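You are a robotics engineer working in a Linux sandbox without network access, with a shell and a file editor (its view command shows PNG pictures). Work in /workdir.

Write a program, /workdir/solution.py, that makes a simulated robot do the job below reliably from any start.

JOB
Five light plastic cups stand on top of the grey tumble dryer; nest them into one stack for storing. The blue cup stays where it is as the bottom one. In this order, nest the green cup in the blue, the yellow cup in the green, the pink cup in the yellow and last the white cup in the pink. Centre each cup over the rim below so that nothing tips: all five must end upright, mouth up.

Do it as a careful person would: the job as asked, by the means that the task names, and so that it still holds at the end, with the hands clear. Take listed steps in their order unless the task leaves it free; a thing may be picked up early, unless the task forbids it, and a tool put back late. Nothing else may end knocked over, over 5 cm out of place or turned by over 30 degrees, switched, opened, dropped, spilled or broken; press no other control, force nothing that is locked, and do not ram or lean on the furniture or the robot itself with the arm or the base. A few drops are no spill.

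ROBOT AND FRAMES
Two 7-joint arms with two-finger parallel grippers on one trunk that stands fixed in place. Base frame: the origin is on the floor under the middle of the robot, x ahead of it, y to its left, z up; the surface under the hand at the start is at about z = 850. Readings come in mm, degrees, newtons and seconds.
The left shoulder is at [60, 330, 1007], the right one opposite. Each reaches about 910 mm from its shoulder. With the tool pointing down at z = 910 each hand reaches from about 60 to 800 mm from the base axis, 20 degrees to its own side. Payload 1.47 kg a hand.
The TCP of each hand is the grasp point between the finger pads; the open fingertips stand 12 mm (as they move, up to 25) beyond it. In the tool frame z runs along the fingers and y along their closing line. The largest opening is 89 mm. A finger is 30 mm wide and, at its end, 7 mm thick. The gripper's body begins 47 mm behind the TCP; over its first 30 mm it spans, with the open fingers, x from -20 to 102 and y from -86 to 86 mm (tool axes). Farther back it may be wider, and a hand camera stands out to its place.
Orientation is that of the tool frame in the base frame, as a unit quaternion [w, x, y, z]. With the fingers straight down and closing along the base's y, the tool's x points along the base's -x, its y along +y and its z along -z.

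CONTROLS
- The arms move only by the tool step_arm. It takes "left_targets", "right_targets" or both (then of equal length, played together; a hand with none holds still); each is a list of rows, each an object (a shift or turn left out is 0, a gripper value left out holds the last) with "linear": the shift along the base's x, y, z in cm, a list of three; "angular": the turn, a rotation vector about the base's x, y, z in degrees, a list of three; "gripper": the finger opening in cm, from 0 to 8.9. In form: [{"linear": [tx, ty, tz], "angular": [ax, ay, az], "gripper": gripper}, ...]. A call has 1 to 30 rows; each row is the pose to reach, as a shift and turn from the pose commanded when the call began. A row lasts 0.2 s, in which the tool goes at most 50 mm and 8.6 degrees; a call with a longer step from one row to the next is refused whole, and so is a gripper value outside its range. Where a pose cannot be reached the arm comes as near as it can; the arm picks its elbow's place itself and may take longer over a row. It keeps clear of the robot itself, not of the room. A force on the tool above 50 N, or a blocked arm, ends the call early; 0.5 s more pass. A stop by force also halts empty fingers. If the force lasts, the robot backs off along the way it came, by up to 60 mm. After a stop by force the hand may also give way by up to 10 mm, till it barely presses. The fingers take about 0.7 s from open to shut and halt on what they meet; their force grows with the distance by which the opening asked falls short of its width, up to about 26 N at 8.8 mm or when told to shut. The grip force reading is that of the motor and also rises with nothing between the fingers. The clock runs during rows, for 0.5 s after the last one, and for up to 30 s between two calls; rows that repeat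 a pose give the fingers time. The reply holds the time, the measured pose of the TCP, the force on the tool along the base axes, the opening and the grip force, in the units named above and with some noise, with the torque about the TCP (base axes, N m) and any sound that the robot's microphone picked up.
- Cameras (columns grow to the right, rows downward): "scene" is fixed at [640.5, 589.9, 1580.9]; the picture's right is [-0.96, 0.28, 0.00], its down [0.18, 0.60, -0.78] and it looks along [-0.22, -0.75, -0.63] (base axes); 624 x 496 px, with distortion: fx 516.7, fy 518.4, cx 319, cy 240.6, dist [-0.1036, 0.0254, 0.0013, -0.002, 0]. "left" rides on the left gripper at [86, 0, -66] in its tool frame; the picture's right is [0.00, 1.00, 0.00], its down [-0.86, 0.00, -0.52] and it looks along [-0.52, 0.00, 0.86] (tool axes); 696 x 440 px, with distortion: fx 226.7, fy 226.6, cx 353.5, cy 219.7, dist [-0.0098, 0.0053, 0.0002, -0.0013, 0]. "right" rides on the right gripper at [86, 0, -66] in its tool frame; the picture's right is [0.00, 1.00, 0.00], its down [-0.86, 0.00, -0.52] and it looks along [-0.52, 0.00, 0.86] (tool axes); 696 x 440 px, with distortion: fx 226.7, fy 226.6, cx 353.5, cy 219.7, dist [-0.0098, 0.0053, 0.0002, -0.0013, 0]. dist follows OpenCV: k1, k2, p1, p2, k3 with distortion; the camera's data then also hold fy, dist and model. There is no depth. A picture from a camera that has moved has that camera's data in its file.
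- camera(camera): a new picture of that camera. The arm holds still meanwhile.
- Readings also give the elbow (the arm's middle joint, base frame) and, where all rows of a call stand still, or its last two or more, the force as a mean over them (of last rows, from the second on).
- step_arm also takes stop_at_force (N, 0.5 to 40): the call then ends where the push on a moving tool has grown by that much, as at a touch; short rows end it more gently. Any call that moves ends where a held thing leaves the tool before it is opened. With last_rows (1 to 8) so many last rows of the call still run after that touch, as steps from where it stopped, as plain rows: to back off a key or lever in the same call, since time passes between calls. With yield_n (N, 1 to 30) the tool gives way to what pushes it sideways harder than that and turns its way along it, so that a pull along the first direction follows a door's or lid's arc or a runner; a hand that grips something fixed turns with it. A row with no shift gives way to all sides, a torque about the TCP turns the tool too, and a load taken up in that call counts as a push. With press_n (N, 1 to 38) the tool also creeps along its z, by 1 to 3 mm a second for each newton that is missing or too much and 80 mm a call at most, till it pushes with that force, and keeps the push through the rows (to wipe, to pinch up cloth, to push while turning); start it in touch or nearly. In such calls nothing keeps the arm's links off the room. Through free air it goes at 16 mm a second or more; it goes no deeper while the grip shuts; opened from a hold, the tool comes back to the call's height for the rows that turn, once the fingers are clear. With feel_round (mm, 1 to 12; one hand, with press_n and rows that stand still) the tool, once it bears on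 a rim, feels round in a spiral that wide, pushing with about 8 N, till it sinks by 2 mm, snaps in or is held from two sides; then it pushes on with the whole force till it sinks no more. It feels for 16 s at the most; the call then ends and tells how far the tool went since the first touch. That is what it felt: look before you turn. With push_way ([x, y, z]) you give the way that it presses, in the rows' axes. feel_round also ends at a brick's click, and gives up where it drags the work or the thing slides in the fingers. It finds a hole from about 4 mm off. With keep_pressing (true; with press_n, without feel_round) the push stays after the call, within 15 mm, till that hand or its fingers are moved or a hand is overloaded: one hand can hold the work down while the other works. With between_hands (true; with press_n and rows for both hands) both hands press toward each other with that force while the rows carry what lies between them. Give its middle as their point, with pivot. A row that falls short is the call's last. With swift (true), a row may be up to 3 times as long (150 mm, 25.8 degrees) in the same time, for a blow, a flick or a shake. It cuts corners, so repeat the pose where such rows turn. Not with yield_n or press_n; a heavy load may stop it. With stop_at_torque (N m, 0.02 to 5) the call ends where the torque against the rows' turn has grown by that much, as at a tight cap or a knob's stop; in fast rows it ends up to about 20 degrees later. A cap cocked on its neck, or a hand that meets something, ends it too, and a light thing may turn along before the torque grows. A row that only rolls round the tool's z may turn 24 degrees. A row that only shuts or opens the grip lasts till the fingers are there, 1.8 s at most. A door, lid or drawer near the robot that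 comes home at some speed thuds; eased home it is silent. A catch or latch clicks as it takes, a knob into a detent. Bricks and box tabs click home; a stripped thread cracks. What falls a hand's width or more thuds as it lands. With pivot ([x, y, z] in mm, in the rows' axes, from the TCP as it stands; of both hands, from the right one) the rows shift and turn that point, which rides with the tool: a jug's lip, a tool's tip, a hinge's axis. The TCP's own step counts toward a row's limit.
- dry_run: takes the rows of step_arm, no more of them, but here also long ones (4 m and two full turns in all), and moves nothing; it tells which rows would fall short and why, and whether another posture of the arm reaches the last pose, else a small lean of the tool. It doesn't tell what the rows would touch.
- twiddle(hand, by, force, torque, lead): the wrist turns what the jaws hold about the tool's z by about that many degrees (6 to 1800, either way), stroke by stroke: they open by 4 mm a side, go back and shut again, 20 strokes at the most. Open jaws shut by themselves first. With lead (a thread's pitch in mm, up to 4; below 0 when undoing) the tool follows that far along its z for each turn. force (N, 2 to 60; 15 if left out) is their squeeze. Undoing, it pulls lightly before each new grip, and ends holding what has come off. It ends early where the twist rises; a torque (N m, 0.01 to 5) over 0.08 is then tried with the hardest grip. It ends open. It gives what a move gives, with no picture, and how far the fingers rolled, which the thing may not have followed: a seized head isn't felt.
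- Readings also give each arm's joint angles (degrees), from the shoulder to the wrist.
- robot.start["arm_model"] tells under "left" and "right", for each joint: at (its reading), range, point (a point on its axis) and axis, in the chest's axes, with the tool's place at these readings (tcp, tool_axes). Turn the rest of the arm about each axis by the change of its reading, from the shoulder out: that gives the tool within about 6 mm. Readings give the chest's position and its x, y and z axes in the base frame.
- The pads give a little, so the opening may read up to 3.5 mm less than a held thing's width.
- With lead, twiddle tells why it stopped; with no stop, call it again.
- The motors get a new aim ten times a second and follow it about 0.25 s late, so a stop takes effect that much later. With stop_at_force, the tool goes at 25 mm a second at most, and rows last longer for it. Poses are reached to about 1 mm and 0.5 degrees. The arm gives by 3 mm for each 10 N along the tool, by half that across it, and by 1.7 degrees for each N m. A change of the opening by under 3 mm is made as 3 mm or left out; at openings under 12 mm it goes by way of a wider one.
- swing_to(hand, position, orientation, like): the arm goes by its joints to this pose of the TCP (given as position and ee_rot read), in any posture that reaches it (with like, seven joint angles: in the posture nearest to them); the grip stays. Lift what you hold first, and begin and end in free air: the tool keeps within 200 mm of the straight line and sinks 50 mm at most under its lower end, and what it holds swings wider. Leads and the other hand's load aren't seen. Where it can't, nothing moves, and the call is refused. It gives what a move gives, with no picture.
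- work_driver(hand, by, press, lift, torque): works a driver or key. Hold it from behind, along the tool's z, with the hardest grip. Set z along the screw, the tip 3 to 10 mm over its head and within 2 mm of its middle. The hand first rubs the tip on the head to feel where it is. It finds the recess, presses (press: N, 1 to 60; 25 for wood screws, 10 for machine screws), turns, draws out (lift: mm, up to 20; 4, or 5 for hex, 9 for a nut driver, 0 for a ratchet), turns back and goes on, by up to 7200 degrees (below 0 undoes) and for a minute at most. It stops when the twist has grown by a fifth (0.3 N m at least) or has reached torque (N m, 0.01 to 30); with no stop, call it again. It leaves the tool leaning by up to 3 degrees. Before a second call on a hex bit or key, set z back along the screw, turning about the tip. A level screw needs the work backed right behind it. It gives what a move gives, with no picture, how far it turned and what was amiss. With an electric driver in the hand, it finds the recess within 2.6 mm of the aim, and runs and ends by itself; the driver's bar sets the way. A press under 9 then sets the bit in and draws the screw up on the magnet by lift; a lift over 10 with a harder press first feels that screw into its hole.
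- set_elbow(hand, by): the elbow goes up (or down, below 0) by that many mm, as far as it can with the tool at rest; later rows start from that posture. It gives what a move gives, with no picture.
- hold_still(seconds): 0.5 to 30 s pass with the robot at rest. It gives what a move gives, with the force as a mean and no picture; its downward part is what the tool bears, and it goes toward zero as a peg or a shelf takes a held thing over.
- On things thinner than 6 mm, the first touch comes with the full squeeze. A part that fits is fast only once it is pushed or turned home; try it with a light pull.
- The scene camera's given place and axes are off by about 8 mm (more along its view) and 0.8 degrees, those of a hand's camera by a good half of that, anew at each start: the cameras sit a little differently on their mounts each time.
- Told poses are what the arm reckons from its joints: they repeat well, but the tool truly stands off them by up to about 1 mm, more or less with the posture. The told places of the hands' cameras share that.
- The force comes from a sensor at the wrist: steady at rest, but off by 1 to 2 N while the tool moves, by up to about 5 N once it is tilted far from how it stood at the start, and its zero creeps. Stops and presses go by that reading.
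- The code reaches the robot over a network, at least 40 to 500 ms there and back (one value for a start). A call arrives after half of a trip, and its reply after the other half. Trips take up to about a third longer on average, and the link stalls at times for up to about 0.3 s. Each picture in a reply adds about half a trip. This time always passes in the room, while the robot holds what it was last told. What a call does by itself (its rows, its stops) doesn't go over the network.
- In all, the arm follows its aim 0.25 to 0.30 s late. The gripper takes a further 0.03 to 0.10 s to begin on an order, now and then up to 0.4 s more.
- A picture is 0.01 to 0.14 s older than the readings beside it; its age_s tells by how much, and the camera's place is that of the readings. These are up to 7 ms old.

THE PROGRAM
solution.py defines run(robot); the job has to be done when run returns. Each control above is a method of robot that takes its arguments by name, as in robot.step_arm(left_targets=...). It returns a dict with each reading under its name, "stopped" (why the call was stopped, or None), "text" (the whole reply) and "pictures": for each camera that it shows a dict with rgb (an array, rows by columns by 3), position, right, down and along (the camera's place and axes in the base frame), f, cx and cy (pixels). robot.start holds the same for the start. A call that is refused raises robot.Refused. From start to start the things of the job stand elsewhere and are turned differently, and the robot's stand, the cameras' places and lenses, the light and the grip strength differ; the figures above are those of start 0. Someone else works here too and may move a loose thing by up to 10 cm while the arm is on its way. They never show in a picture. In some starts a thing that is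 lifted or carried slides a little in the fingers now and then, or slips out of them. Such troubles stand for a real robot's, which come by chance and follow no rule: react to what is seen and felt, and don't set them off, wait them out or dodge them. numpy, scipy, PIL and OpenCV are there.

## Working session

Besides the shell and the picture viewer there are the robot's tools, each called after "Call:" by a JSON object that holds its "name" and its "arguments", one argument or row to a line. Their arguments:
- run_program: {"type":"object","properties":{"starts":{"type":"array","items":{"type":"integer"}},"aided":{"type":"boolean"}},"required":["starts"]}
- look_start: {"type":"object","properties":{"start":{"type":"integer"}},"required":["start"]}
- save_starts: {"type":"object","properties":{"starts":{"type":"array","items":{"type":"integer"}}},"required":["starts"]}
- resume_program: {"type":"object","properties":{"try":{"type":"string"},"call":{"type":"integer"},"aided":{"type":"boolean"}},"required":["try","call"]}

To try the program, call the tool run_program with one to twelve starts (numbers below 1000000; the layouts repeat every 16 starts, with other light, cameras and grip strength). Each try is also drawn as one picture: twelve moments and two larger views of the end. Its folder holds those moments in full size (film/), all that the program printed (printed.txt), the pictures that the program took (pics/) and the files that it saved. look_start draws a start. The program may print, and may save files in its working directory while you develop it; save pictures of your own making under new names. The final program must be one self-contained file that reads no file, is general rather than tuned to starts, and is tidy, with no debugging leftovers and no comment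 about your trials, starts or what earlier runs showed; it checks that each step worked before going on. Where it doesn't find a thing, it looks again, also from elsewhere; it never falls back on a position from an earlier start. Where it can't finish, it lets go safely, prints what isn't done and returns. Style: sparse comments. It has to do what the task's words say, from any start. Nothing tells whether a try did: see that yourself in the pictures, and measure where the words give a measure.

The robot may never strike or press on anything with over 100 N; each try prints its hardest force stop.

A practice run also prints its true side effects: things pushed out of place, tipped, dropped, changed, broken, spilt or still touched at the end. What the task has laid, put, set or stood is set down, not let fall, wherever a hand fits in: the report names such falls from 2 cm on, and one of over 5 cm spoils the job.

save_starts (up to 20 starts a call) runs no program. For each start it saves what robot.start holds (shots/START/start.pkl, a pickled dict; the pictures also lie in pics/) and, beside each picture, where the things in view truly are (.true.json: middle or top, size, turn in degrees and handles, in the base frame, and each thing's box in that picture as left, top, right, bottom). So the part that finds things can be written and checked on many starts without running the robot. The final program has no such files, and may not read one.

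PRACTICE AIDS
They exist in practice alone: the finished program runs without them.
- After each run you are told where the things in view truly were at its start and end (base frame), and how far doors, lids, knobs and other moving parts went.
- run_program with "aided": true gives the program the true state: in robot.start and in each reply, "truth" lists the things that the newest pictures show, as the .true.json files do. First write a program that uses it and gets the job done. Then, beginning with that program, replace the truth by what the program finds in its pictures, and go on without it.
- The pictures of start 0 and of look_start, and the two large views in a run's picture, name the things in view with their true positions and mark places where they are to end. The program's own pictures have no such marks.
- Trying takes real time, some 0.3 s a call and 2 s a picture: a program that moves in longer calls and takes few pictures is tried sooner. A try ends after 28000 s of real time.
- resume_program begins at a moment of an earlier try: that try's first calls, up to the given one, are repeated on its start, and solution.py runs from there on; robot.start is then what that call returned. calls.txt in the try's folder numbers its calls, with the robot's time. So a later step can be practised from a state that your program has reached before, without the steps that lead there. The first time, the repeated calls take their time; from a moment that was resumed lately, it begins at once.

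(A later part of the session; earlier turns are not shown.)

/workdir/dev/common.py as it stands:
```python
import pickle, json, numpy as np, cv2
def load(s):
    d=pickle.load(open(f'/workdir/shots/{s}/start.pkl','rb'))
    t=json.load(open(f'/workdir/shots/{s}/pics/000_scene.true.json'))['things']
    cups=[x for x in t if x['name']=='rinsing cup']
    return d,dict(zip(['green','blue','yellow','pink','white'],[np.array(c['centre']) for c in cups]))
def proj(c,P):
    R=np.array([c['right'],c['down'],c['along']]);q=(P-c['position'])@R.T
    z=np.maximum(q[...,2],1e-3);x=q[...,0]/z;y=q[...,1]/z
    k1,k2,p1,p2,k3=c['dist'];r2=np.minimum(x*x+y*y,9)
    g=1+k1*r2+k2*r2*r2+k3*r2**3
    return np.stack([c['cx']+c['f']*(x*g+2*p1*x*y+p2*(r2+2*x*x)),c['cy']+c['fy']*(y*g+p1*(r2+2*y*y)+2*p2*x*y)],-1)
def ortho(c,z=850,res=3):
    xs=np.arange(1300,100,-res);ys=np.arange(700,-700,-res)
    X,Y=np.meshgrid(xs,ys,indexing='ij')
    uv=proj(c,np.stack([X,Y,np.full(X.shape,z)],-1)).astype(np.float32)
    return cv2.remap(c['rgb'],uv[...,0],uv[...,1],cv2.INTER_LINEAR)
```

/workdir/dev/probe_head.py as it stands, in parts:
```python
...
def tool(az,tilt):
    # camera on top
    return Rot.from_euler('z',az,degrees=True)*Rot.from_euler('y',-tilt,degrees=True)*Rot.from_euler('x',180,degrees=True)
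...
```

```bash
cd /workdir/runs/004_start0; python3 -c "
import cv2,numpy as np,pickle
L=lambda n:pickle.load(open(n+'.pkl','rb'))[0]['rgb'][...,::-1]
cv2.imwrite('/tmp/v.png',np.vstack([np.hstack([L(n) for n in r]) for r in (['hand0','hand1'],['hand2','pre'],['held0','held1'])]))"
```

```text
(no output)
```

View /tmp/v.png

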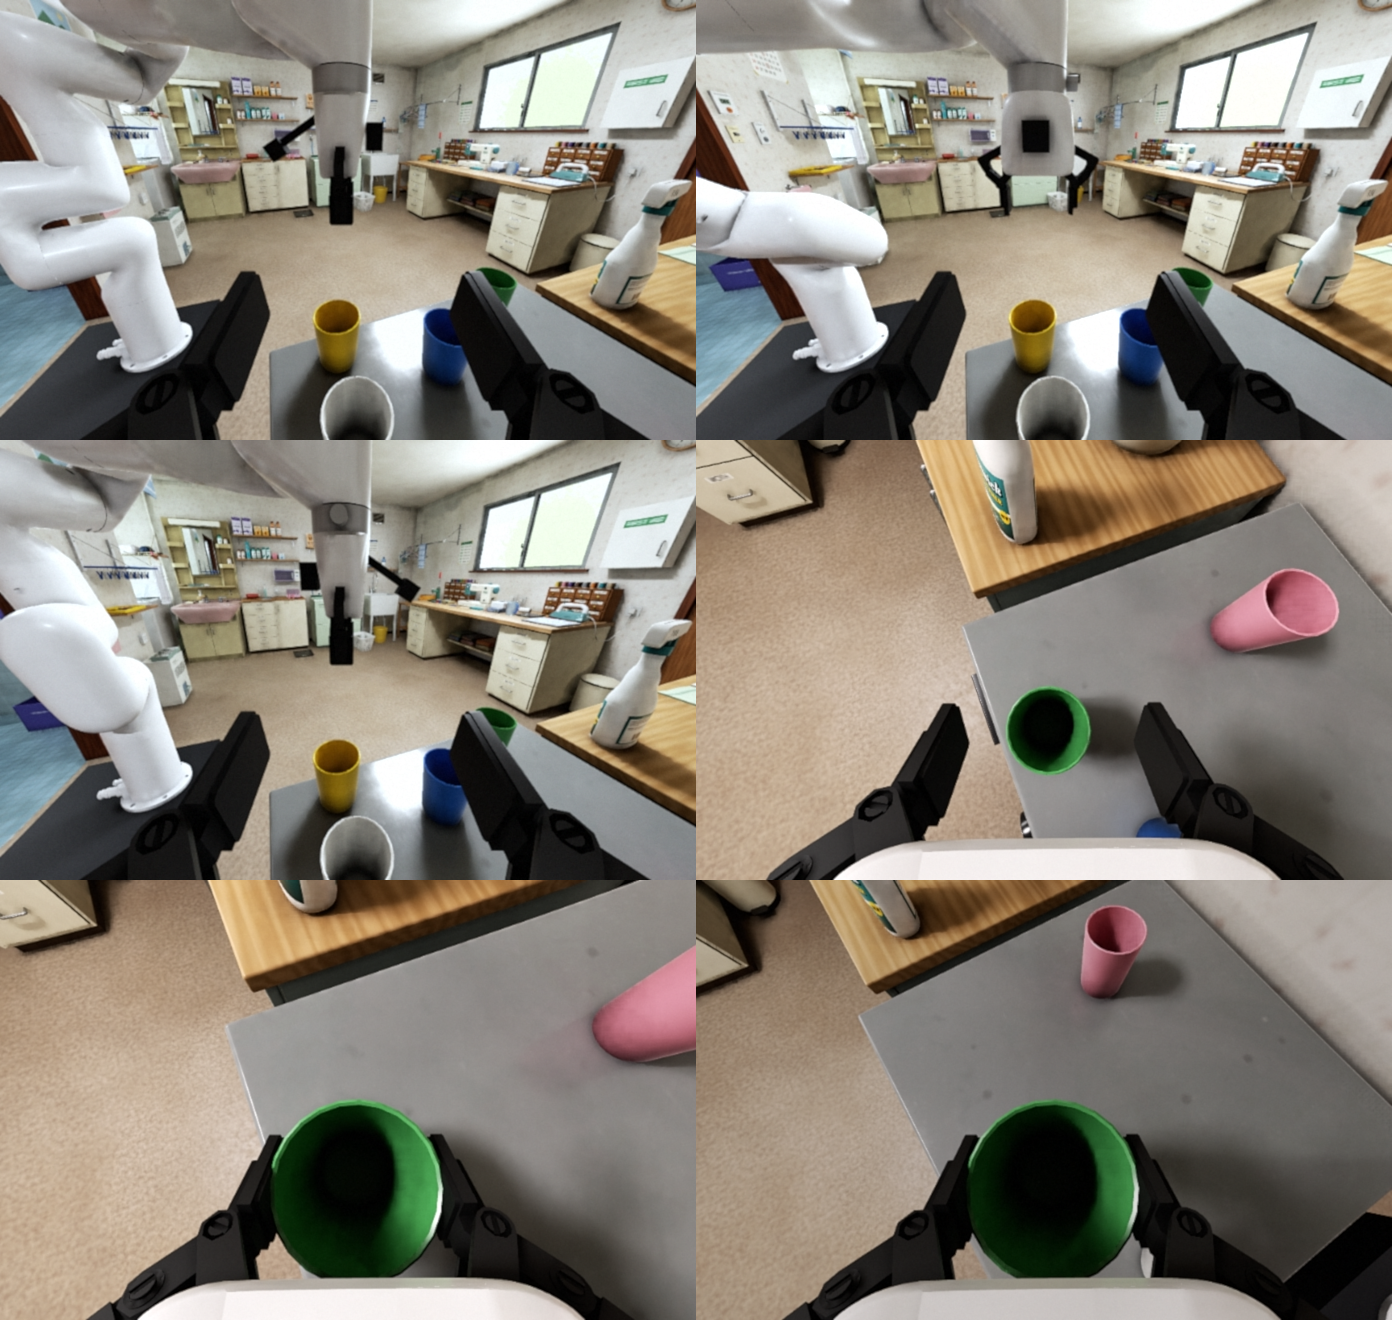

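```bash
cd /workdir/runs/004_start0; cat > /tmp/c.py <<'E'
import sys; sys.path.insert(0,'/workdir/dev')
from common import *
from scipy.spatial.transform import Rotation as Rot
out=[]
for n,ax in (('hand0',0),('hand1',1),('hand2',0)):
    c,r,_=pickle.load(open(n+'.pkl','rb'))
    q=r['left_ee_rot'];R=Rot.from_quat(q[1:]+q[:1]).as_matrix();p=np.array(r['left_position'])
    A,Z=np.meshgrid(np.arange(-130,130,.5),np.arange(-260,30,.5))
    X=p+A[...,None]*R[:,ax]+Z[...,None]*R[:,2]
    uv=proj(c,X).astype(np.float32);im=cv2.remap(c['rgb'],uv[...,0],uv[...,1],cv2.INTER_CUBIC)[...,::-1].copy()
    print((c['position']-p)@R)
    for v in range(-120,130,20): cv2.line(im,((v+130)*2,0),((v+130)*2,580),(0,200,255) if v%100 else (0,0,255),1) if 0 else None; cv2.putText(im,str(v),((v+130)*2-10,575),0,.35,(0,0,255))
    for v in range(-260,30,20):
        cv2.putText(im,str(v),(0,(v+260)*2+4),0,.35,(0,0,255))
        for w in range(-120,130,20): cv2.circle(im,((w+130)*2,(v+260)*2),1,(0,0,255),-1)
    out.append(im)
cv2.imwrite('/tmp/v.png',np.hstack(out))
E
python3 /tmp/c.py
```

```text
[ -19.96888033 -338.95679791 -103.06416918]
[-339.59256165   18.06074743 -102.78565793]
[  19.69301421  339.57163567 -102.74560546]
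```

View /tmp/v.png

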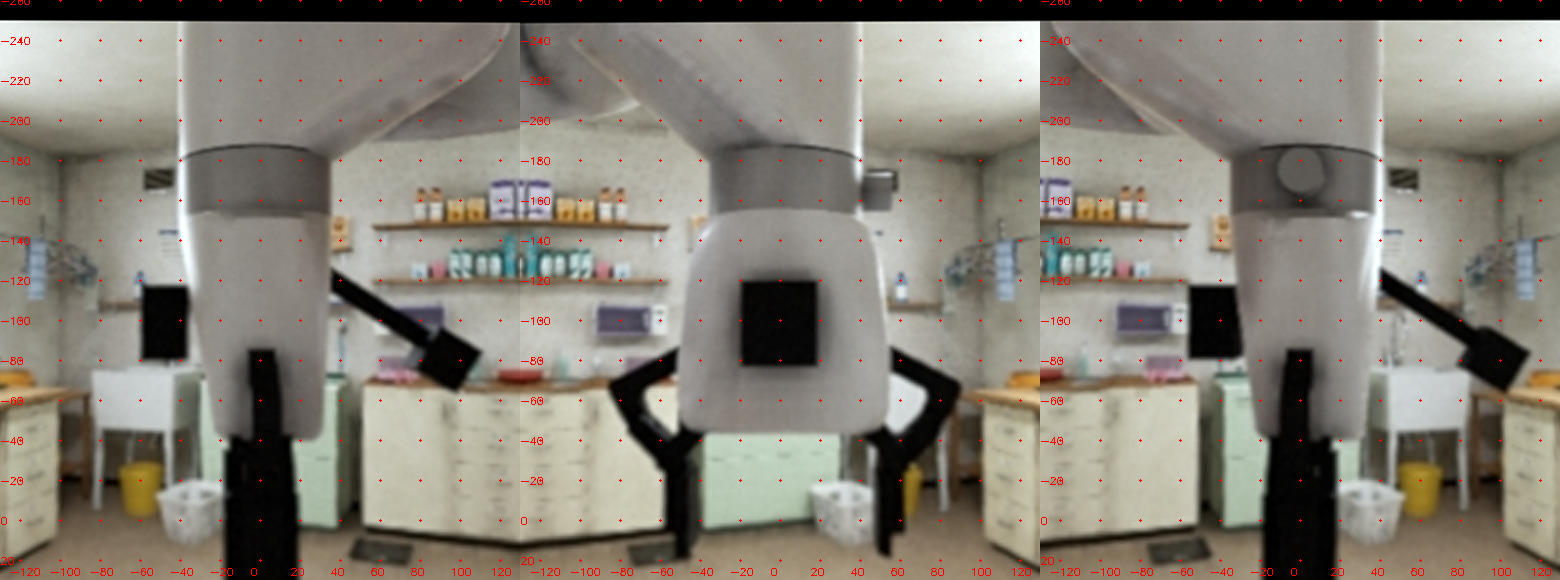

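```bash
cd /workdir; cat > /tmp/d.py <<'E'
import sys; sys.path.insert(0,'/workdir/dev')
from common import *
from scipy.spatial.transform import Rotation as Rot
def frames(m,q):
    P=np.array(m['point'])+[0,0,1006.9];A=np.array(m['axis']);A/=np.linalg.norm(A,axis=1)[:,None]
    R=np.eye(3);t=np.zeros(3);ps=[];ax=[]
    for i in range(7):
        p=R@P[i]+t;a=R@A[i];ps.append(p);ax.append(a)
        Ri=Rot.from_rotvec(a*np.radians(q[i]-m['at'][i])).as_matrix()
        R=Ri@R;t=Ri@(t-p)+p
    return np.array(ps),np.array(ax),R@(np.array(m['tcp'])+[0,0,1006.9])+t,R@np.array(m['tool_axes']).T
def spheres(m,q,hand):
    p,a,tcp,R=frames(m,q)
    sg=1 if hand=='left' else -1
    S,U,E,W,F=p[0],p[2],p[3],p[4],p[6]
    up=(U-S)/np.linalg.norm(U-S)
    fa=a[4]*np.sign(a[4]@(W-E))
    K=W-fa*((W-E)@fa)
    n2=a[1];n4=a[3];n6=a[5]
    global DBG; DBG=(np.cross(up,E-U)@n4, np.cross(fa,F-W)@n6, a[0], n2)
    return [(S,5,(255,0,0)),(S+n2*70,5,(255,255,0)),(U,5,(255,0,0)),(E,5,(0,0,255)),(E+n4*70,5,(255,255,0)),(K,5,(0,255,0)),(K+fa*170,5,(0,255,0)),(W,5,(0,0,255)),(W+n6*70,5,(255,255,0)),(F,5,(255,0,255)),(tcp,3,(255,0,255))]
ims=[]
for n in ['arm0','arm1','arm2','arm3','hand0','hand1']:
    c,r,M=pickle.load(open(f'runs/004_start0/{n}.pkl','rb'))
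    im=np.zeros((496,696,3),np.uint8);im[:c['rgb'].shape[0],:c['rgb'].shape[1]]=c['rgb'][...,::-1]
    for h in ('left','right'):
        print(n,h,np.round(frames(M[h],r[h+'_joint angles'])[2]-r[h+'_position'],1))
        for X,rad,col in spheres(M[h],r[h+'_joint angles'],h):
            d=(X-c['position'])@c['along']
            if d>50: cv2.circle(im,tuple(int(v) for v in proj(c,X)),max(2,int(rad*c['f']/d)),col,-1)
        print(DBG)
    ims.append(im)
cv2.imwrite('/tmp/v.png',np.vstack([np.hstack(ims[i:i+2]) for i in (0,2,4)]))
E
python3 /tmp/d.py | head -8
```

```text
arm0 left [-0.4 -0.3 -0.5]
(np.float64(52.48466615353845), np.float64(89.56988898224333), array([ 0.,  0., -1.]), array([0.9018483 , 0.43205282, 0.        ]))
arm0 right [ 0.1 -0.1 -0.4]
(np.float64(52.47057489400805), np.float64(26.683171748886636), array([0., 0., 1.]), array([-0.69599677,  0.71804491,  0.        ]))
arm1 left [-0.3  0.  -0.1]
(np.float64(52.48467193735474), np.float64(112.1684601773176), array([ 0.,  0., -1.]), array([-0.96546312,  0.26053976,  0.        ]))
arm1 right [-0.  -0.2 -0.4]
(np.float64(52.47057489400805), np.float64(26.683171748886636), array([0., 0., 1.]), array([-0.69599677,  0.71804491,  0.        ]))
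```

View /tmp/v.png

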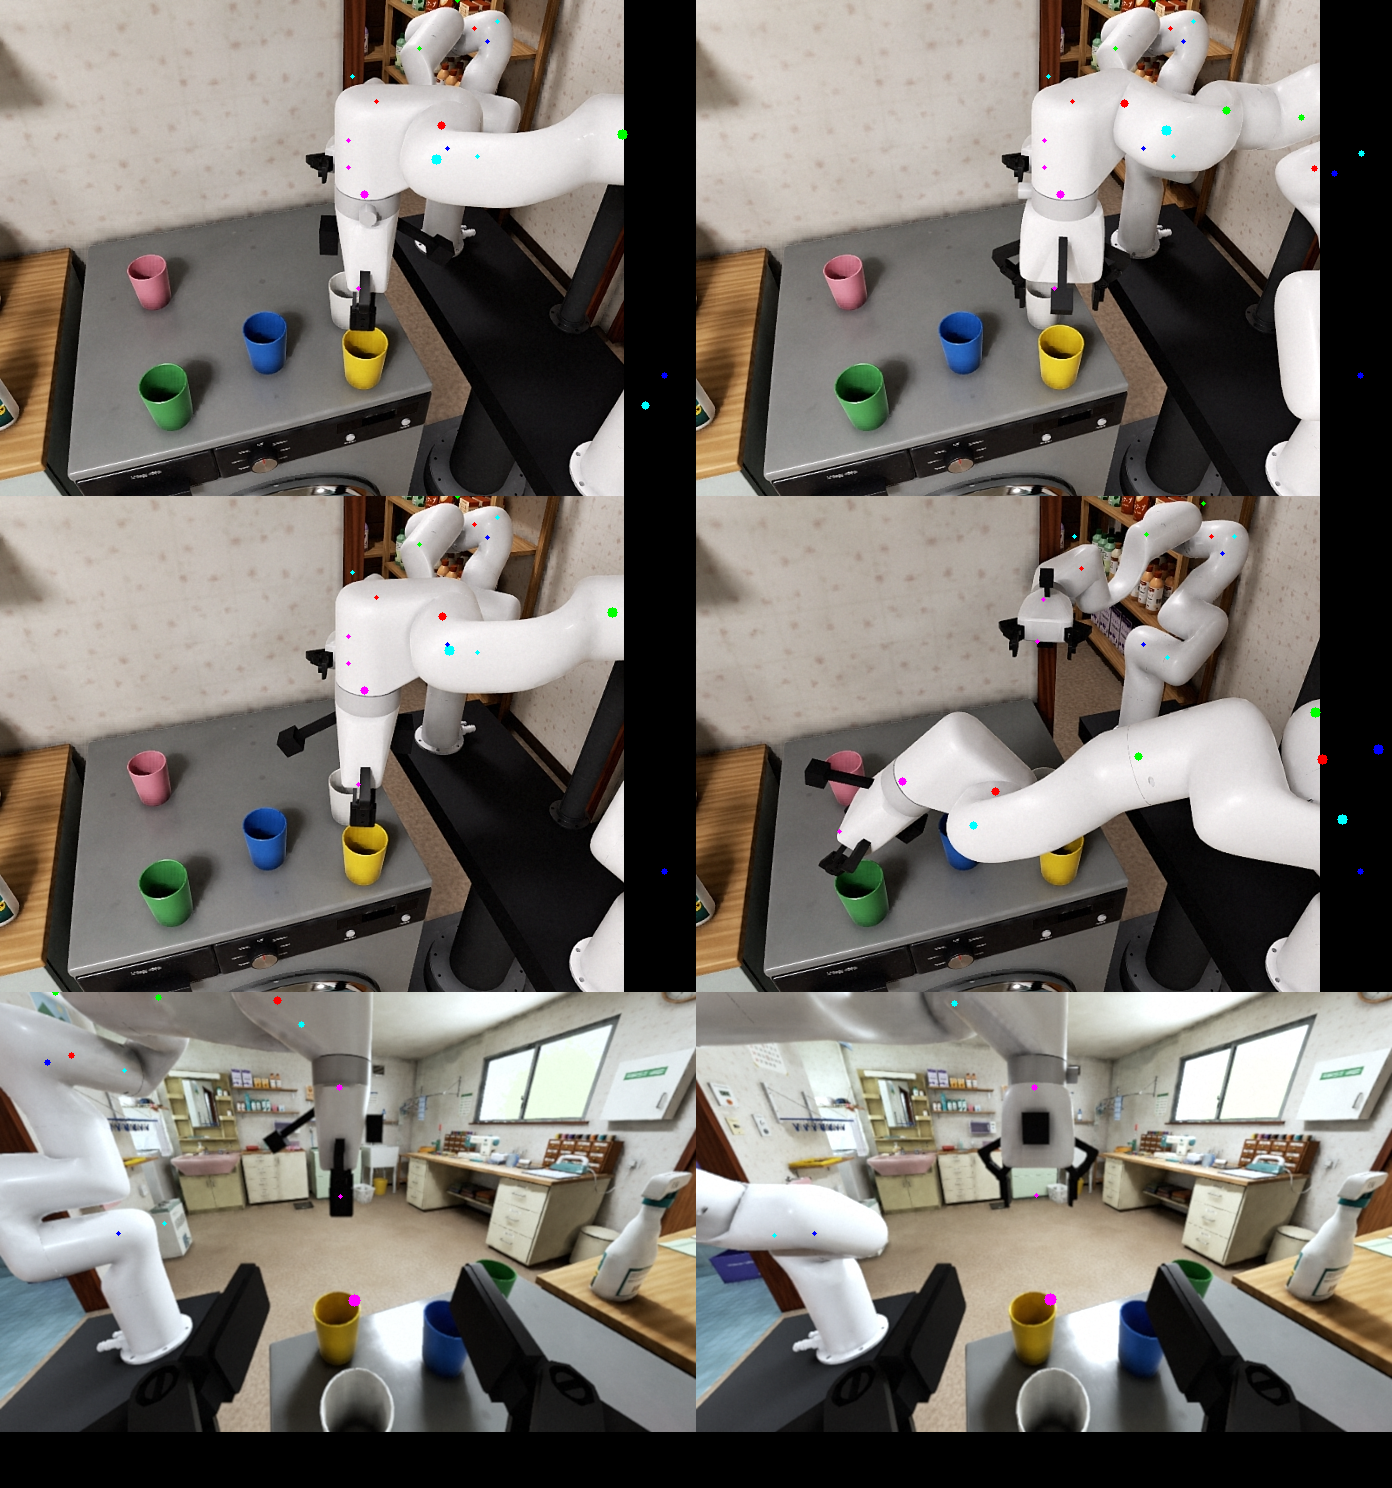

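```bash
cd /workdir; cat > /tmp/e.py <<'E'
import sys,re; sys.path.insert(0,'/workdir/dev')
from common import *
from probe_head import tool
from scipy.spatial.transform import Rotation as Rot
exec(open('/tmp/d.py').read().split('def spheres')[0])
c,r,M=pickle.load(open(f'runs/004_start0/arm0.pkl','rb'))
def follow(m,q,p1,R1,wr=300,n=30):
    q=np.array(q,float);_,_,p0,R0=frames(m,q);R0=Rot.from_matrix(R0);rv=(R1*R0.inv()).as_rotvec()
    for k in range(1,n+1):
        pt=p0+(np.array(p1)-p0)*k/n;Rt=Rot.from_rotvec(rv*k/n)*R0
        for it in range(3):
            P,A,t,R=frames(m,q)
            J=np.vstack([np.cross(A,t-P).T,wr*A.T]);e=np.r_[pt-t,wr*(Rt*Rot.from_matrix(R).inv()).as_rotvec()]
            q+=np.degrees(J.T@np.linalg.solve(J@J.T+1*np.eye(6),e))
    return q.round(1)
m=M['left']
seq=[([-14.9,-9.7,37.9,103.3,6.0,84.5,2.0],None,None),([-3.6,26.8,27.8,94.5,-27.3,17.9,17.5],[742,68,1030],tool(-22,45)),([5.4,33.8,14.6,98.9,-35.7,4.1,26.9],[742,68,926],tool(-22,45)),([-5.2,26.4,29.9,93.8,-27.8,19.3,17.5],[742,68,1040],tool(-22,45)),([-13.4,1.0,45.9,125.3,-4.7,8.9,4.4],[571,2,1040],tool(-32,45)),([-7.6,6.0,38.0,127.5,-23.5,3.0,19.6],[572,3.7,998],tool(-32,45))]
for a,b in zip(seq,seq[1:]): print(follow(m,a[0],b[1],b[2]),b[0])
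R=tool(180,0)
seq=[([44.7,-10.1,-9.0,80.9,-1.7,109.0,-144.6],),([43.5,-6.9,-8.3,119.0,-1.1,67.9,-144.3],[421,79,1000],R),([43.0,-3.2,-8.1,127.0,-0.5,56.3,-144.7],[421,79,930],R),([42.4,-7.7,-7.1,111.6,-1.0,76.2,-144.3],[421,79,1050],R),([39.6,28.8,-10.6,64.7,5.1,87.0,-149.9],[571,2,1050],R)]
for a,b in zip(seq,seq[1:]): print(follow(m,a[0],b[1],b[2]),b[0])
E
python3 /tmp/e.py
```

```text
[ -4.6  27.   28.8  94.5 -29.1  17.9  18.6] [-3.6, 26.8, 27.8, 94.5, -27.3, 17.9, 17.5]
[  5.2  33.9  14.5  98.9 -36.5   4.1  27.5] [5.4, 33.8, 14.6, 98.9, -35.7, 4.1, 26.9]
[ -3.6  26.1  28.   93.9 -26.4  18.9  16.6] [-5.2, 26.4, 29.9, 93.8, -27.8, 19.3, 17.5]
[-14.6   1.1  47.  125.2  -5.5   9.1   5.1] [-13.4, 1.0, 45.9, 125.3, -4.7, 8.9, 4.4]
[ -8.1   6.1  38.3 127.4 -24.    3.1  19.9] [-7.6, 6.0, 38.0, 127.5, -23.5, 3.0, 19.6]
[  44.7   -6.9   -9.4  119.    -1.2   67.9 -144.2] [43.5, -6.9, -8.3, 119.0, -1.1, 67.9, -144.3]
[  43.4   -3.3   -8.5  127.    -0.6   56.3 -144.7] [43.0, -3.2, -8.1, 127.0, -0.5, 56.3, -144.7]
[  43.1   -7.8   -7.8  111.7   -1.1   76.  -144.3] [42.4, -7.7, -7.1, 111.6, -1.0, 76.2, -144.3]
[  38.3   28.4   -8.5   65.3    4.    86.6 -149.4] [39.6, 28.8, -10.6, 64.7, 5.1, 87.0, -149.9]
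```

```bash
cd /workdir; cat > /tmp/f.py <<'E'
import sys; sys.path.insert(0,'/workdir/dev')
from common import *
res={}
for s in range(16):
    d,t=load(s)
    for cam in ['scene','left','right']:
        c=d['pictures'][cam];lab=cv2.cvtColor(c['rgb'].astype(np.float32)/255,cv2.COLOR_RGB2Lab)
        for k,p in list(t.items())+[('top',t['blue']+[-70,-60,-44])]:
            u,v=proj(c,p).astype(int)
            if not(4<u<lab.shape[1]-4 and 4<v<lab.shape[0]-4): continue
            x=np.median(lab[v-3:v+4,u-3:u+4].reshape(-1,3),0)
            if x[0]>8: res.setdefault(k,[]).append([x[0],np.hypot(x[1],x[2]),np.degrees(np.arctan2(x[2],x[1]))])
np.set_printoptions(precision=0,suppress=True)
for k,v in res.items(): print(k,len(v),np.percentile(v,[3,15,50,85,97],axis=0).T.tolist().__repr__()[:0],*np.percentile(v,[3,15,50,85,97],axis=0).T)
E
python3 /tmp/f.py
```

```text
pink 37  [10. 22. 34. 63. 69.] [ 3. 22. 27. 33. 35.] [-2.  5. 13. 17. 19.]
white 40  [10. 25. 79. 89. 97.] [1. 1. 3. 5. 7.] [-108.   46.   74.  100.  136.]
top 45  [15. 19. 41. 53. 58.] [ 1.  1.  2.  6. 40.] [-167.  -72.   73.   95.  112.]
green 39  [10. 16. 26. 39. 60.] [19. 24. 29. 36. 46.] [137. 140. 142. 143. 144.]
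blue 36  [ 9. 12. 21. 35. 41.] [25. 25. 39. 51. 54.] [-76. -76. -74. -73. -72.]
yellow 29  [24. 31. 61. 83. 89.] [33. 40. 58. 75. 79.] [77. 80. 91. 95. 98.]
```

```bash
cd /workdir; cat > dev/p1.py <<'E'
"""Nest five plastic cups on the dryer top: green, yellow, pink and white into the blue one."""
import cv2
import numpy as np
from scipy.spatial.transform import Rotation

ORDER = ("blue", "green", "yellow", "pink", "white")
HUE = {"blue": -74.0, "green": 142.0, "yellow": 88.0, "pink": 12.0}
HANDS = ("left", "right")
UP = np.array([0.0, 0.0, 1.0])

# Lengths are in mm.
TOP_Z = 850.0
TOP_SIZE = np.array([595.0, 565.0])
CUP_HEIGHT, RIM_RADIUS, TAPER, FILLET = 88.0, 36.7, 0.072, 10.0
NEST_STEP = 54.0


def unit(v):
    return v / np.maximum(np.linalg.norm(v, axis=-1, keepdims=True), 1e-9)


def dot(a, b):
    return np.sum(a * b, axis=-1)


def turn(rotvec):
    rotvec = np.asarray(rotvec, float)
    return Rotation.from_rotvec(rotvec.reshape(-1, 3)).as_matrix().reshape(rotvec.shape + (3,))


def turn_between(first, second):
    step = second @ np.swapaxes(first, -1, -2)
    return Rotation.from_matrix(step.reshape(-1, 3, 3)).as_rotvec().reshape(step.shape[:-1])


def heading(degrees):
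    a = np.radians(degrees)
    return np.stack([np.cos(a), np.sin(a), np.zeros_like(a)], -1)


def bearing(v):
    return np.degrees(np.arctan2(v[..., 1], v[..., 0]))


def wall_radius(height):
    return RIM_RADIUS - TAPER * (CUP_HEIGHT - height)


# ---------------------------------------------------------------- seeing

class Cup:
    def __init__(self, colour, foot, axis=UP, state="standing"):
        self.colour = colour
        self.foot = np.array(foot, float)
        self.axis = np.array(axis, float)
        self.state = state  # standing, lying, held or nested

    def copy(self):
        return Cup(self.colour, self.foot, self.axis, self.state)

    def at(self, height):
        return self.foot + height * self.axis

    @property
    def rim(self):
        return self.at(CUP_HEIGHT)

    @property
    def lean(self):
        return np.degrees(np.arccos(np.clip(self.axis[2], -1, 1)))

    def hides(self, points, eye):
        start, ray = points - self.foot, eye - points
        h, rise = start @ self.axis, ray @ self.axis
        rise = np.where(np.abs(rise) < 1e-6, 1e-6, rise)
        ends = np.sort([-h / rise, (CUP_HEIGHT + 1 - h) / rise], axis=0)
        side, drift = start - h[..., None] * self.axis, ray - rise[..., None] * self.axis
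        t = np.clip(-dot(side, drift) / (dot(drift, drift) + 1e-9), np.maximum(ends[0], 0), np.minimum(ends[1], 1))
        gap = np.linalg.norm(side + t[..., None] * drift, axis=-1) - wall_radius(h + t * rise)
        return (ends[1] > 0) & (ends[0] < 1) & (gap < 2.5)


class View:
    """One picture. `mount` is the camera's lasting pose error, `drift` that of this picture alone."""

    def __init__(self, name, picture, mount, balls, radii):
        self.name, self.picture, self.mount = name, picture, mount
        self.balls, self.radii = balls, radii
        self.drift = np.zeros(6)
        self.axes = Rotation.from_matrix([picture["right"], picture["down"], picture["along"]]).as_matrix()
        self.lab = cv2.cvtColor(np.asarray(picture["rgb"], np.float32) / 255, cv2.COLOR_RGB2Lab)
        self.lab = cv2.GaussianBlur(self.lab, (0, 0), 0.6)

    @property
    def eye(self):
        return self.picture["position"] + (self.mount + self.drift)[:3] @ self.axes

    def project(self, points):
        p = self.picture
        q = (points - self.eye) @ (turn((self.mount + self.drift)[3:] @ self.axes) @ self.axes.T)
        depth = np.maximum(q[..., 2], 1.0)
        x, y = np.clip(q[..., 0] / depth, -2, 2), np.clip(q[..., 1] / depth, -2, 2)
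        k1, k2, p1, p2, k3 = p.get("dist", np.zeros(5))
        r2 = x * x + y * y
        gain = 1 + r2 * (k1 + r2 * (k2 + r2 * k3))
        u = p["cx"] + p["f"] * (x * gain + 2 * p1 * x * y + p2 * (r2 + 2 * x * x))
        v = p["cy"] + p.get("fy", p["f"]) * (y * gain + p1 * (r2 + 2 * y * y) + 2 * p2 * x * y)
        rows, columns = self.lab.shape[:2]
        return u, v, (q[..., 2] > 20) & (u > 2) & (u < columns - 3) & (v > 2) & (v < rows - 3)

    def colours(self, points):
        u, v, inside = self.project(points)
        flat = np.zeros((-(-u.size // 1024) * 1024, 2), np.float32)
        flat[:u.size, 0], flat[:u.size, 1] = u.ravel(), v.ravel()
        lab = cv2.remap(self.lab, flat.reshape(-1, 1024, 2), None, cv2.INTER_LINEAR)
        return lab.reshape(-1, 3)[:u.size].reshape(u.shape + (3,)), inside

    def pixel_size(self, points):
        offset = points - self.eye
        return np.maximum(offset @ self.axes[2], 20) / self.picture["f"]

    def sees(self, points, cups=()):
        eye = self.eye
        reach = np.linalg.norm(points - eye, axis=-1, keepdims=True)
        balls = self.balls - eye
        along = unit(points - eye) @ balls.T
        covered = (dot(balls, balls) - along ** 2 < self.radii ** 2) & (along > 0) & (along < reach)
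        seen = self.project(points)[2] & ~covered.any(-1)
        for cup in cups:
            seen &= ~cup.hides(points, eye)
        return seen


def likeness(lab, colour):
    """Rises from any background into a cup of that colour."""
    if colour == "white":
        return lab[..., 0] - 1.5 * np.hypot(lab[..., 1], lab[..., 2])
    c, s = heading(HUE[colour])[:2]
    return lab[..., 1] * c + lab[..., 2] * s - 0.7 * np.abs(lab[..., 2] * c - lab[..., 1] * s)


def has_colour(lab, colour):
    chroma = np.hypot(lab[..., 1], lab[..., 2])
    if colour == "white":
        return (chroma < 13) & (lab[..., 0] > 18)
    c, s = heading(HUE[colour])[:2]
    return (chroma > (24 if colour == "yellow" else 11)) & (lab[..., 1] * c + lab[..., 2] * s > 0.93 * chroma)


def outline(foot, axis, eye, n):
    """Points of the silhouettes of cups: points, outward normals, which ones count, and their part
    (0 rim, 1 side, 2 foot)."""
    foot, axis = foot[..., None, :], axis[..., None, :]
    eye_height = dot(eye - foot, axis)
    toward = eye - foot - eye_height[..., None] * axis + 1e-6
    far = np.linalg.norm(toward, axis=-1)
    first = unit(toward)
    second = np.cross(axis, first)
    graze = (RIM_RADIUS + (eye_height - CUP_HEIGHT) * TAPER) / far
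    ring = (np.arange(4 * n) + 0.5) * np.pi / (2 * n)
    heights = np.linspace(FILLET + 3, CUP_HEIGHT - 4, n)

    def radial(angle):
        return np.cos(angle)[..., None] * first + np.sin(angle)[..., None] * second

    def facing(point, tangent, outward):
        normal = unit(np.cross(tangent, point - eye))
        return normal * np.sign(dot(normal, outward))[..., None]

    out = radial(ring)
    rim = foot + CUP_HEIGHT * axis + RIM_RADIUS * out
    rim_normal = facing(rim, np.cross(axis, out), out + axis)
    rim_on = (np.cos(ring) > graze) != (eye_height > CUP_HEIGHT)

    out = radial(np.arccos(np.clip(graze, -1, 1)) * np.repeat([1, -1], n))
    heights = np.tile(heights, 2)[:, None]
    side = foot + heights * axis + wall_radius(heights) * out
    side_normal = unit(out - TAPER * axis)
    side_on = np.broadcast_to(np.abs(graze) < 0.95, side.shape[:-1])

    out = radial(ring[::2] + np.pi / (4 * n))
    core = foot + FILLET * axis + (wall_radius(FILLET) - FILLET) * out
    foot_normal = facing(core, np.cross(axis, out), out - axis)
    foot_on = (dot(foot_normal, axis) < -2 * TAPER) & (dot(foot_normal, out) > 0)

    return (np.concatenate([rim, side, core + FILLET * foot_normal], -2),
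            np.concatenate([rim_normal, side_normal, foot_normal], -2),
            np.concatenate([rim_on, side_on, foot_on], -1),
            np.repeat([0, 1, 2], [4 * n, 2 * n, 2 * n]))


def edges(view, cup, cups, window):
    """For the visible outline points: point, normal, pixel size, offset of the edge (px), its weight."""
    points, normals, on, part = outline(cup.foot, cup.axis, view.eye, 16)
    on = on & view.sees(points, [other for other in cups if other.colour != cup.colour])
    points, normals, part = points[on], normals[on], part[on]
    if len(points) < 8:
        return None
    size = view.pixel_size(points)
    steps = np.arange(-window - 1.5, window + 1.51, 0.5)
    lab, inside = view.colours(points[:, None] + (size[:, None] * steps)[..., None] * normals[:, None])
    level = likeness(lab, cup.colour)
    fall = level[:, :-4] - level[:, 4:]
    if cup.colour == "white":
        fall = np.where(part[:, None] == 0, fall, np.maximum(fall, -0.6 * fall))
    fall = fall * (has_colour(lab[:, :-4], cup.colour) & inside[:, :-4] & inside[:, 4:])
    steps = steps[2:-2]
    rank = np.sqrt(np.maximum(fall, 0)) * np.exp(-0.35 * (steps / window) ** 2)
    peak = (fall[:, 1:-1] >= fall[:, :-2]) & (fall[:, 1:-1] >= fall[:, 2:])
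    best = 1 + np.argmax(rank[:, 1:-1] * peak, axis=1)
    before, top, after = (fall[np.arange(len(best)), best + k] for k in (-1, 0, 1))
    offset = steps[best] + 0.5 * np.clip(0.5 * (after - before) / np.maximum(2 * top - before - after, 1e-3), -0.5, 0.5)
    weight = np.clip((top - 2.5) / 6, 0, 1) * peak.any(axis=1)
    return points, normals, size, offset, weight, part


def support(view, cup, cups):
    """How many outline points are in sight, and how many of them lie on an edge."""
    found = edges(view, cup, cups, 3)
    if found is None:
        return 0, 0.0
    _, _, size, offset, weight, _ = found
    return len(offset), float(np.sum(weight * (np.abs(offset) < 1.0 + 0.5 / size)))


def agreement(views, cup, cups):
    """Share of the visible outline that the pictures bear out; None if too little is in sight."""
    counts = np.array([support(view, cup, cups) for view in views])
    if counts[:, 0].sum() < 25:
        return None
    return counts[:, 1].sum() / counts[:, 0].sum()


def rest_height(cup):
    """Height of the foot's middle, and upward part of the axis, of a cup at rest on the top."""
    if cup.state == "lying":
        return TOP_Z + wall_radius(0), TAPER
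    return TOP_Z, 1.0


def fit(views, cups, others=(), windows=(5, 3, 2, 2), anchor=None, calibrate=False):
    """Moves the cups, and if asked the camera mounts, until the outlines lie on the pictures' edges.
    Returns the covariance of each cup's foot."""
    mounts = {view.name: view.mount for view in views} if calibrate else {}
    slot = {name: 6 * (len(cups) + len(views) + i) for i, name in enumerate(mounts)}
    total = 6 * (len(cups) + len(views) + len(mounts))
    before = [cup.copy() for cup in cups]
    for window in windows:
        found = [(i, j, edges(view, cup, list(cups) + list(others), window))
                 for i, cup in enumerate(cups) for j, view in enumerate(views)]
        blocks, misses, weights = [np.zeros((0, total))], [[]], [[]]
        for i, j, edge in found:
            if edge is None:
                continue
            points, normals, size, offset, weight, part = edge
            view, block = views[j], np.zeros((len(points), total))
            block[:, 6 * i:6 * i + 6] = np.hstack([normals, np.cross(points - cups[i].foot, normals)])
            camera = -np.hstack([normals @ view.axes.T, np.cross(points - view.eye, normals) @ view.axes.T])
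            block[:, 6 * (len(cups) + j):][:, :6] = camera
            if calibrate:
                block[:, slot[view.name]:][:, :6] = camera
            blocks.append(block / size[:, None])
            misses.append(offset)
            weights.append(weight * np.where(part == 2, 0.3, 1.0))
        rows, misses, weights = np.vstack(blocks), np.concatenate(misses), np.concatenate(weights)

        spread, pull = np.ones(total), np.zeros(total)
        for i, (cup, old) in enumerate(zip(cups, before)):
            shift, tilt = {"standing": ([50, 50, 0.05], [0.02] * 3), "lying": ([50, 50, 0.3], [30] * 3),
                           "held": ([8, 8, 8], [5] * 3), "nested": ([50, 50, 2], [1] * 3)}[cup.state]
            spread[6 * i:6 * i + 6] = np.r_[shift, np.radians(tilt)]
            pull[6 * i:6 * i + 6] = np.r_[old.foot - cup.foot, np.cross(cup.axis, old.axis)]
        for j, view in enumerate(views):
            k = 6 * (len(cups) + j)
            loose = 0.01 if view.name == anchor else 0.4 if calibrate else 1.0
            spread[k:k + 6], pull[k:k + 6] = loose * np.repeat([0.7, 0.0015], 3), -view.drift
        for name, k in slot.items():
            spread[k:k + 6] = np.repeat([8, 0.014] if name == "scene" else [4, 0.007], 3)
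            pull[k:k + 6] = -mounts[name]

        step, scale = np.zeros(total), 0.25 * window + 0.1
        for attempt in range(5):
            trust = weights / (1 + ((misses - rows @ step) / (scale if attempt else 3 * scale)) ** 2) / (1.5 * scale) ** 2
            information = rows.T @ (rows * trust[:, None]) + np.diag(spread ** -2)
            step = np.linalg.solve(information, rows.T @ (trust * misses) + pull / spread ** 2)

        for i, cup in enumerate(cups):
            cup.foot += step[6 * i:6 * i + 3]
            cup.axis = turn(step[6 * i + 3:6 * i + 6]) @ cup.axis
            if cup.state == "lying":
                cup.axis = unit(unit(cup.axis * [1, 1, 0]) + TAPER * UP)
        for j, view in enumerate(views):
            view.drift += step[6 * (len(cups) + j):][:6]
        for name, k in slot.items():
            mounts[name] += step[k:k + 6]
    covariance = np.linalg.inv(information)
    return [covariance[6 * i:6 * i + 3, 6 * i:6 * i + 3] for i in range(len(cups))]


def rate(view, colour, feet, axes, cups, margin):
    """For many guessed poses: outline points in sight, and the evidence for an edge along them."""
    points, normals, on, _ = outline(feet, axes, view.eye, 4)
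    gap = np.maximum(margin, 1.5 * view.pixel_size(points))[..., None] * normals
    inner, outer = view.colours(points - gap)[0], view.colours(points + gap)[0]
    fall = likeness(inner, colour) - likeness(outer, colour)
    if colour == "white":
        fall = np.maximum(fall, -0.3 * fall)
    on = on & view.sees(points, cups)
    return on.sum(-1), np.sum(on * has_colour(inner, colour) * np.clip(fall / 16, 0, 1), -1)


def search(views, colour, places, cups=(), lying=False):
    """The best fitting pose of a cup at rest over one of the places, with its agreement."""
    cups = [cup for cup in cups if cup.colour != colour]
    for cup in cups:
        if cup.foot[2] < TOP_Z + 45:
            places = places[np.linalg.norm((places - cup.at(44))[:, :2], axis=1) > 58]
    middles = places + (wall_radius(44) if lying else 60) * UP
    likely = np.zeros(len(places), bool)
    for view in views:
        for shift in np.vstack([np.zeros(3), 22 * heading(np.arange(0, 360, 90))]):
            lab, inside = view.colours(middles + shift)
            likely |= inside & has_colour(lab, colour)
    places, middles = places[likely], middles[likely]
    if not len(places):
        return None, 0.0
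    if lying:
        ways = unit(heading(np.arange(0, 360, 20)) + TAPER * UP)
        axes = np.tile(ways, (len(places), 1))
        feet = np.repeat(middles, len(ways), axis=0) - 44 * axes
    else:
        feet, axes = places, np.tile(UP, (len(places), 1))
    score = np.zeros(len(feet))
    for k in range(0, len(feet), 4000):
        part = slice(k, k + 4000)
        seen, evidence = np.sum([rate(view, colour, feet[part], axes[part], cups, 6.0 if lying else 4.0)
                                 for view in views], axis=0)
        score[part] = evidence / (seen + 6)
    best, best_share = None, 0.0
    for _ in range(6 if lying else 3):
        k = np.argmax(score)
        cup = Cup(colour, feet[k], axes[k], "lying" if lying else "standing")
        score[np.linalg.norm(feet - feet[k], axis=1) < 20] = -1
        drifts = [view.drift.copy() for view in views]
        fit(views, [cup], cups, (8, 5, 3, 2))
        seen, borne = np.sum([support(view, cup, cups) for view in views], axis=0)
        for view, drift in zip(views, drifts):
            view.drift = drift
        if borne / (seen + 12) > best_share:
            best, best_share = cup, borne / (seen + 12)
    return best, best_share


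def grid(low, high, pitch):
    x, y = np.meshgrid(np.arange(low[0], high[0], pitch), np.arange(low[1], high[1], pitch), indexing="ij")
    return np.stack([x, y, np.full(x.shape, TOP_Z)], -1)

E
cat > dev/p2.py <<'E'

# ---------------------------------------------------------------- arms

def mirrored(balls):
    return [[x, side * y, z, r] for x, y, z, r in balls for side in ((1, -1) if y else (1,))]


# Balls (x, y, z, radius) that cover the open hand, in the tool frame.
FINGER_BALLS = mirrored([[8, 49, 7, 9], [-8, 49, 7, 9], [8, 51, -10, 10], [-8, 51, -10, 10], [0, 53, -28, 17],
                         [0, 66, -47, 14], [0, 76, -65, 12], [0, 62, -76, 12]])
PALM_BALLS = mirrored([[3, 32, -68, 27], [3, 0, -68, 27], [0, 20, -105, 37], [0, 15, -138, 39], [0, 0, -170, 44],
                       [-44, 0, -92, 20], [-44, 0, -110, 20]])
CAMERA_BALLS = [[95, 0, -81, 22], [62, 0, -103, 13]]
HAND_BALLS = np.array(FINGER_BALLS + PALM_BALLS + CAMERA_BALLS, float)
LINK_RADII = np.array([60, 60, 56, 52, 52, 58, 52, 52, 48, 46, 46, 46, 45, 46, 48, 46, 45, 44], float)
RADII = np.r_[LINK_RADII, HAND_BALLS[:, 3]]


class Arm:
    """Kinematics of one arm, for many postures at once (radians)."""

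    def __init__(self, model, reading):
        chest, origin = np.array(reading["chest axes"], float), np.array(reading["chest position"], float)
        self.points = np.array(model["point"]) @ chest + origin
        self.axes = unit(np.array(model["axis"]) @ chest)
        self.tcp = np.array(model["tcp"]) @ chest + origin
        self.tool = Rotation.from_matrix((np.array(model["tool_axes"]) @ chest).T).as_matrix()
        self.zero = np.radians(model["at"])
        self.low, self.high = np.radians(model["range"]).T
        self.shoulder = self.points[0]

    def frames(self, q):
        turns = turn((q - self.zero)[..., None] * self.axes)
        rotation, shift = np.tile(np.eye(3), (len(q), 1, 1)), np.zeros((len(q), 3))
        points, axes = np.empty((len(q), 7, 3)), np.empty((len(q), 7, 3))
        for i in range(7):
            points[:, i], axes[:, i] = rotation @ self.points[i] + shift, rotation @ self.axes[i]
            rotation = rotation @ turns[:, i]
            shift = points[:, i] - rotation @ self.points[i]
        return points, axes, rotation @ self.tcp + shift, rotation @ self.tool

    def reach(self, q, position, rotation):
        """The least joint motion to nearby poses, as the controller makes it, and what is left of the way."""
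        for last in (False, False, True):
            frames = points, axes, tcp, tool = self.frames(q)
            error = np.hstack([position - tcp, 300 * turn_between(tool, rotation)])
            if last:
                return q, frames, np.linalg.norm(error, axis=1)
            columns = np.concatenate([np.cross(axes, tcp[:, None] - points), 300 * axes], -1)
            gram = np.swapaxes(columns, 1, 2) @ columns + 25 * np.eye(6)
            change = (columns @ np.linalg.solve(gram, error[..., None]))[..., 0]
            q = q + change / np.maximum(1, np.abs(change).max(1, keepdims=True) / 0.4)

    @staticmethod
    def balls(frames):
        points, axes, tcp, tool = frames
        shoulder, upper, elbow, wrist, flange = (points[:, i] for i in (0, 2, 3, 4, 6))
        up = unit(upper - shoulder)
        fore = axes[:, 4] * np.sign(dot(axes[:, 4], wrist - elbow))[:, None]
        knee = wrist - fore * dot(wrist - elbow, fore)[:, None]
        back = -tool[:, :, 2]
        heel = flange + back * dot(wrist - flange, back)[:, None]
        a2, a4, a6 = axes[:, 1], axes[:, 3], axes[:, 5]
        links = [shoulder, shoulder + 80 * a2, shoulder + 60 * a2 + 90 * up, shoulder + 170 * up, shoulder + 235 * up,
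                 elbow - 10 * a4, elbow + 55 * a4, knee + 35 * a4 + 15 * fore, knee + 70 * fore, knee + 125 * fore,
                 knee + 180 * fore, wrist - 110 * fore + 25 * a6, wrist - 55 * fore + 55 * a6, wrist + 62 * a6,
                 wrist, heel, (heel + flange) / 2, (wrist + heel) / 2 - 25 * back]
        hand = tcp[:, None] + HAND_BALLS[:, :3] @ np.swapaxes(tool, 1, 2)
        return np.concatenate([np.stack(links, 1), hand], 1)

E
cat > /tmp/g.py <<'E'
import sys; sys.path.insert(0,'/workdir/dev')
from common import *
exec(open('/workdir/dev/p1.py').read()+open('/workdir/dev/p2.py').read())
ims=[]
src=[pickle.load(open(f'runs/004_start0/{n}.pkl','rb')) for n in ['arm1','arm3','hand0','held0']]
for s in (2,5):
    d,_=load(s); src.append((d['pictures']['scene'],d,d['arm_model']))
for c,r,M in src:
    im=np.zeros((496,696,3),np.uint8);im[:c['rgb'].shape[0],:c['rgb'].shape[1]]=c['rgb'][...,::-1]
    A=[Arm(M[h],r) for h in HANDS]
    B=np.vstack([a.balls(a.frames(np.radians([r[h+'_joint angles']])))[0] for a,h in zip(A,HANDS)]);Rr=np.r_[RADII,RADII]
    v,u=np.mgrid[:c['rgb'].shape[0],:c['rgb'].shape[1]]
    xy=cv2.undistortPoints(np.stack([u,v],-1).reshape(-1,1,2).astype(float),np.array([[c['f'],0,c['cx']],[0,c['fy'],c['cy']],[0,0,1]]),c['dist'])[:,0]
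    D=unit(np.c_[xy,np.ones(len(xy))]@np.array([c['right'],c['down'],c['along']]))
    b=B-c['position'];al=D@b.T
    m=((dot(b,b)-al**2<Rr**2)&(al>0)&(np.linalg.norm(b,axis=1)>Rr+10)).any(1).reshape(u.shape).astype(np.uint8)
    cv2.drawContours(im,cv2.findContours(m,cv2.RETR_LIST,cv2.CHAIN_APPROX_NONE)[0],-1,(0,0,255),1)
    ims.append(im)
cv2.imwrite('/tmp/v.png',np.vstack([np.hstack(ims[i:i+2]) for i in (0,2,4)]))
E
python3 /tmp/g.py
```

```text
(no output)
```

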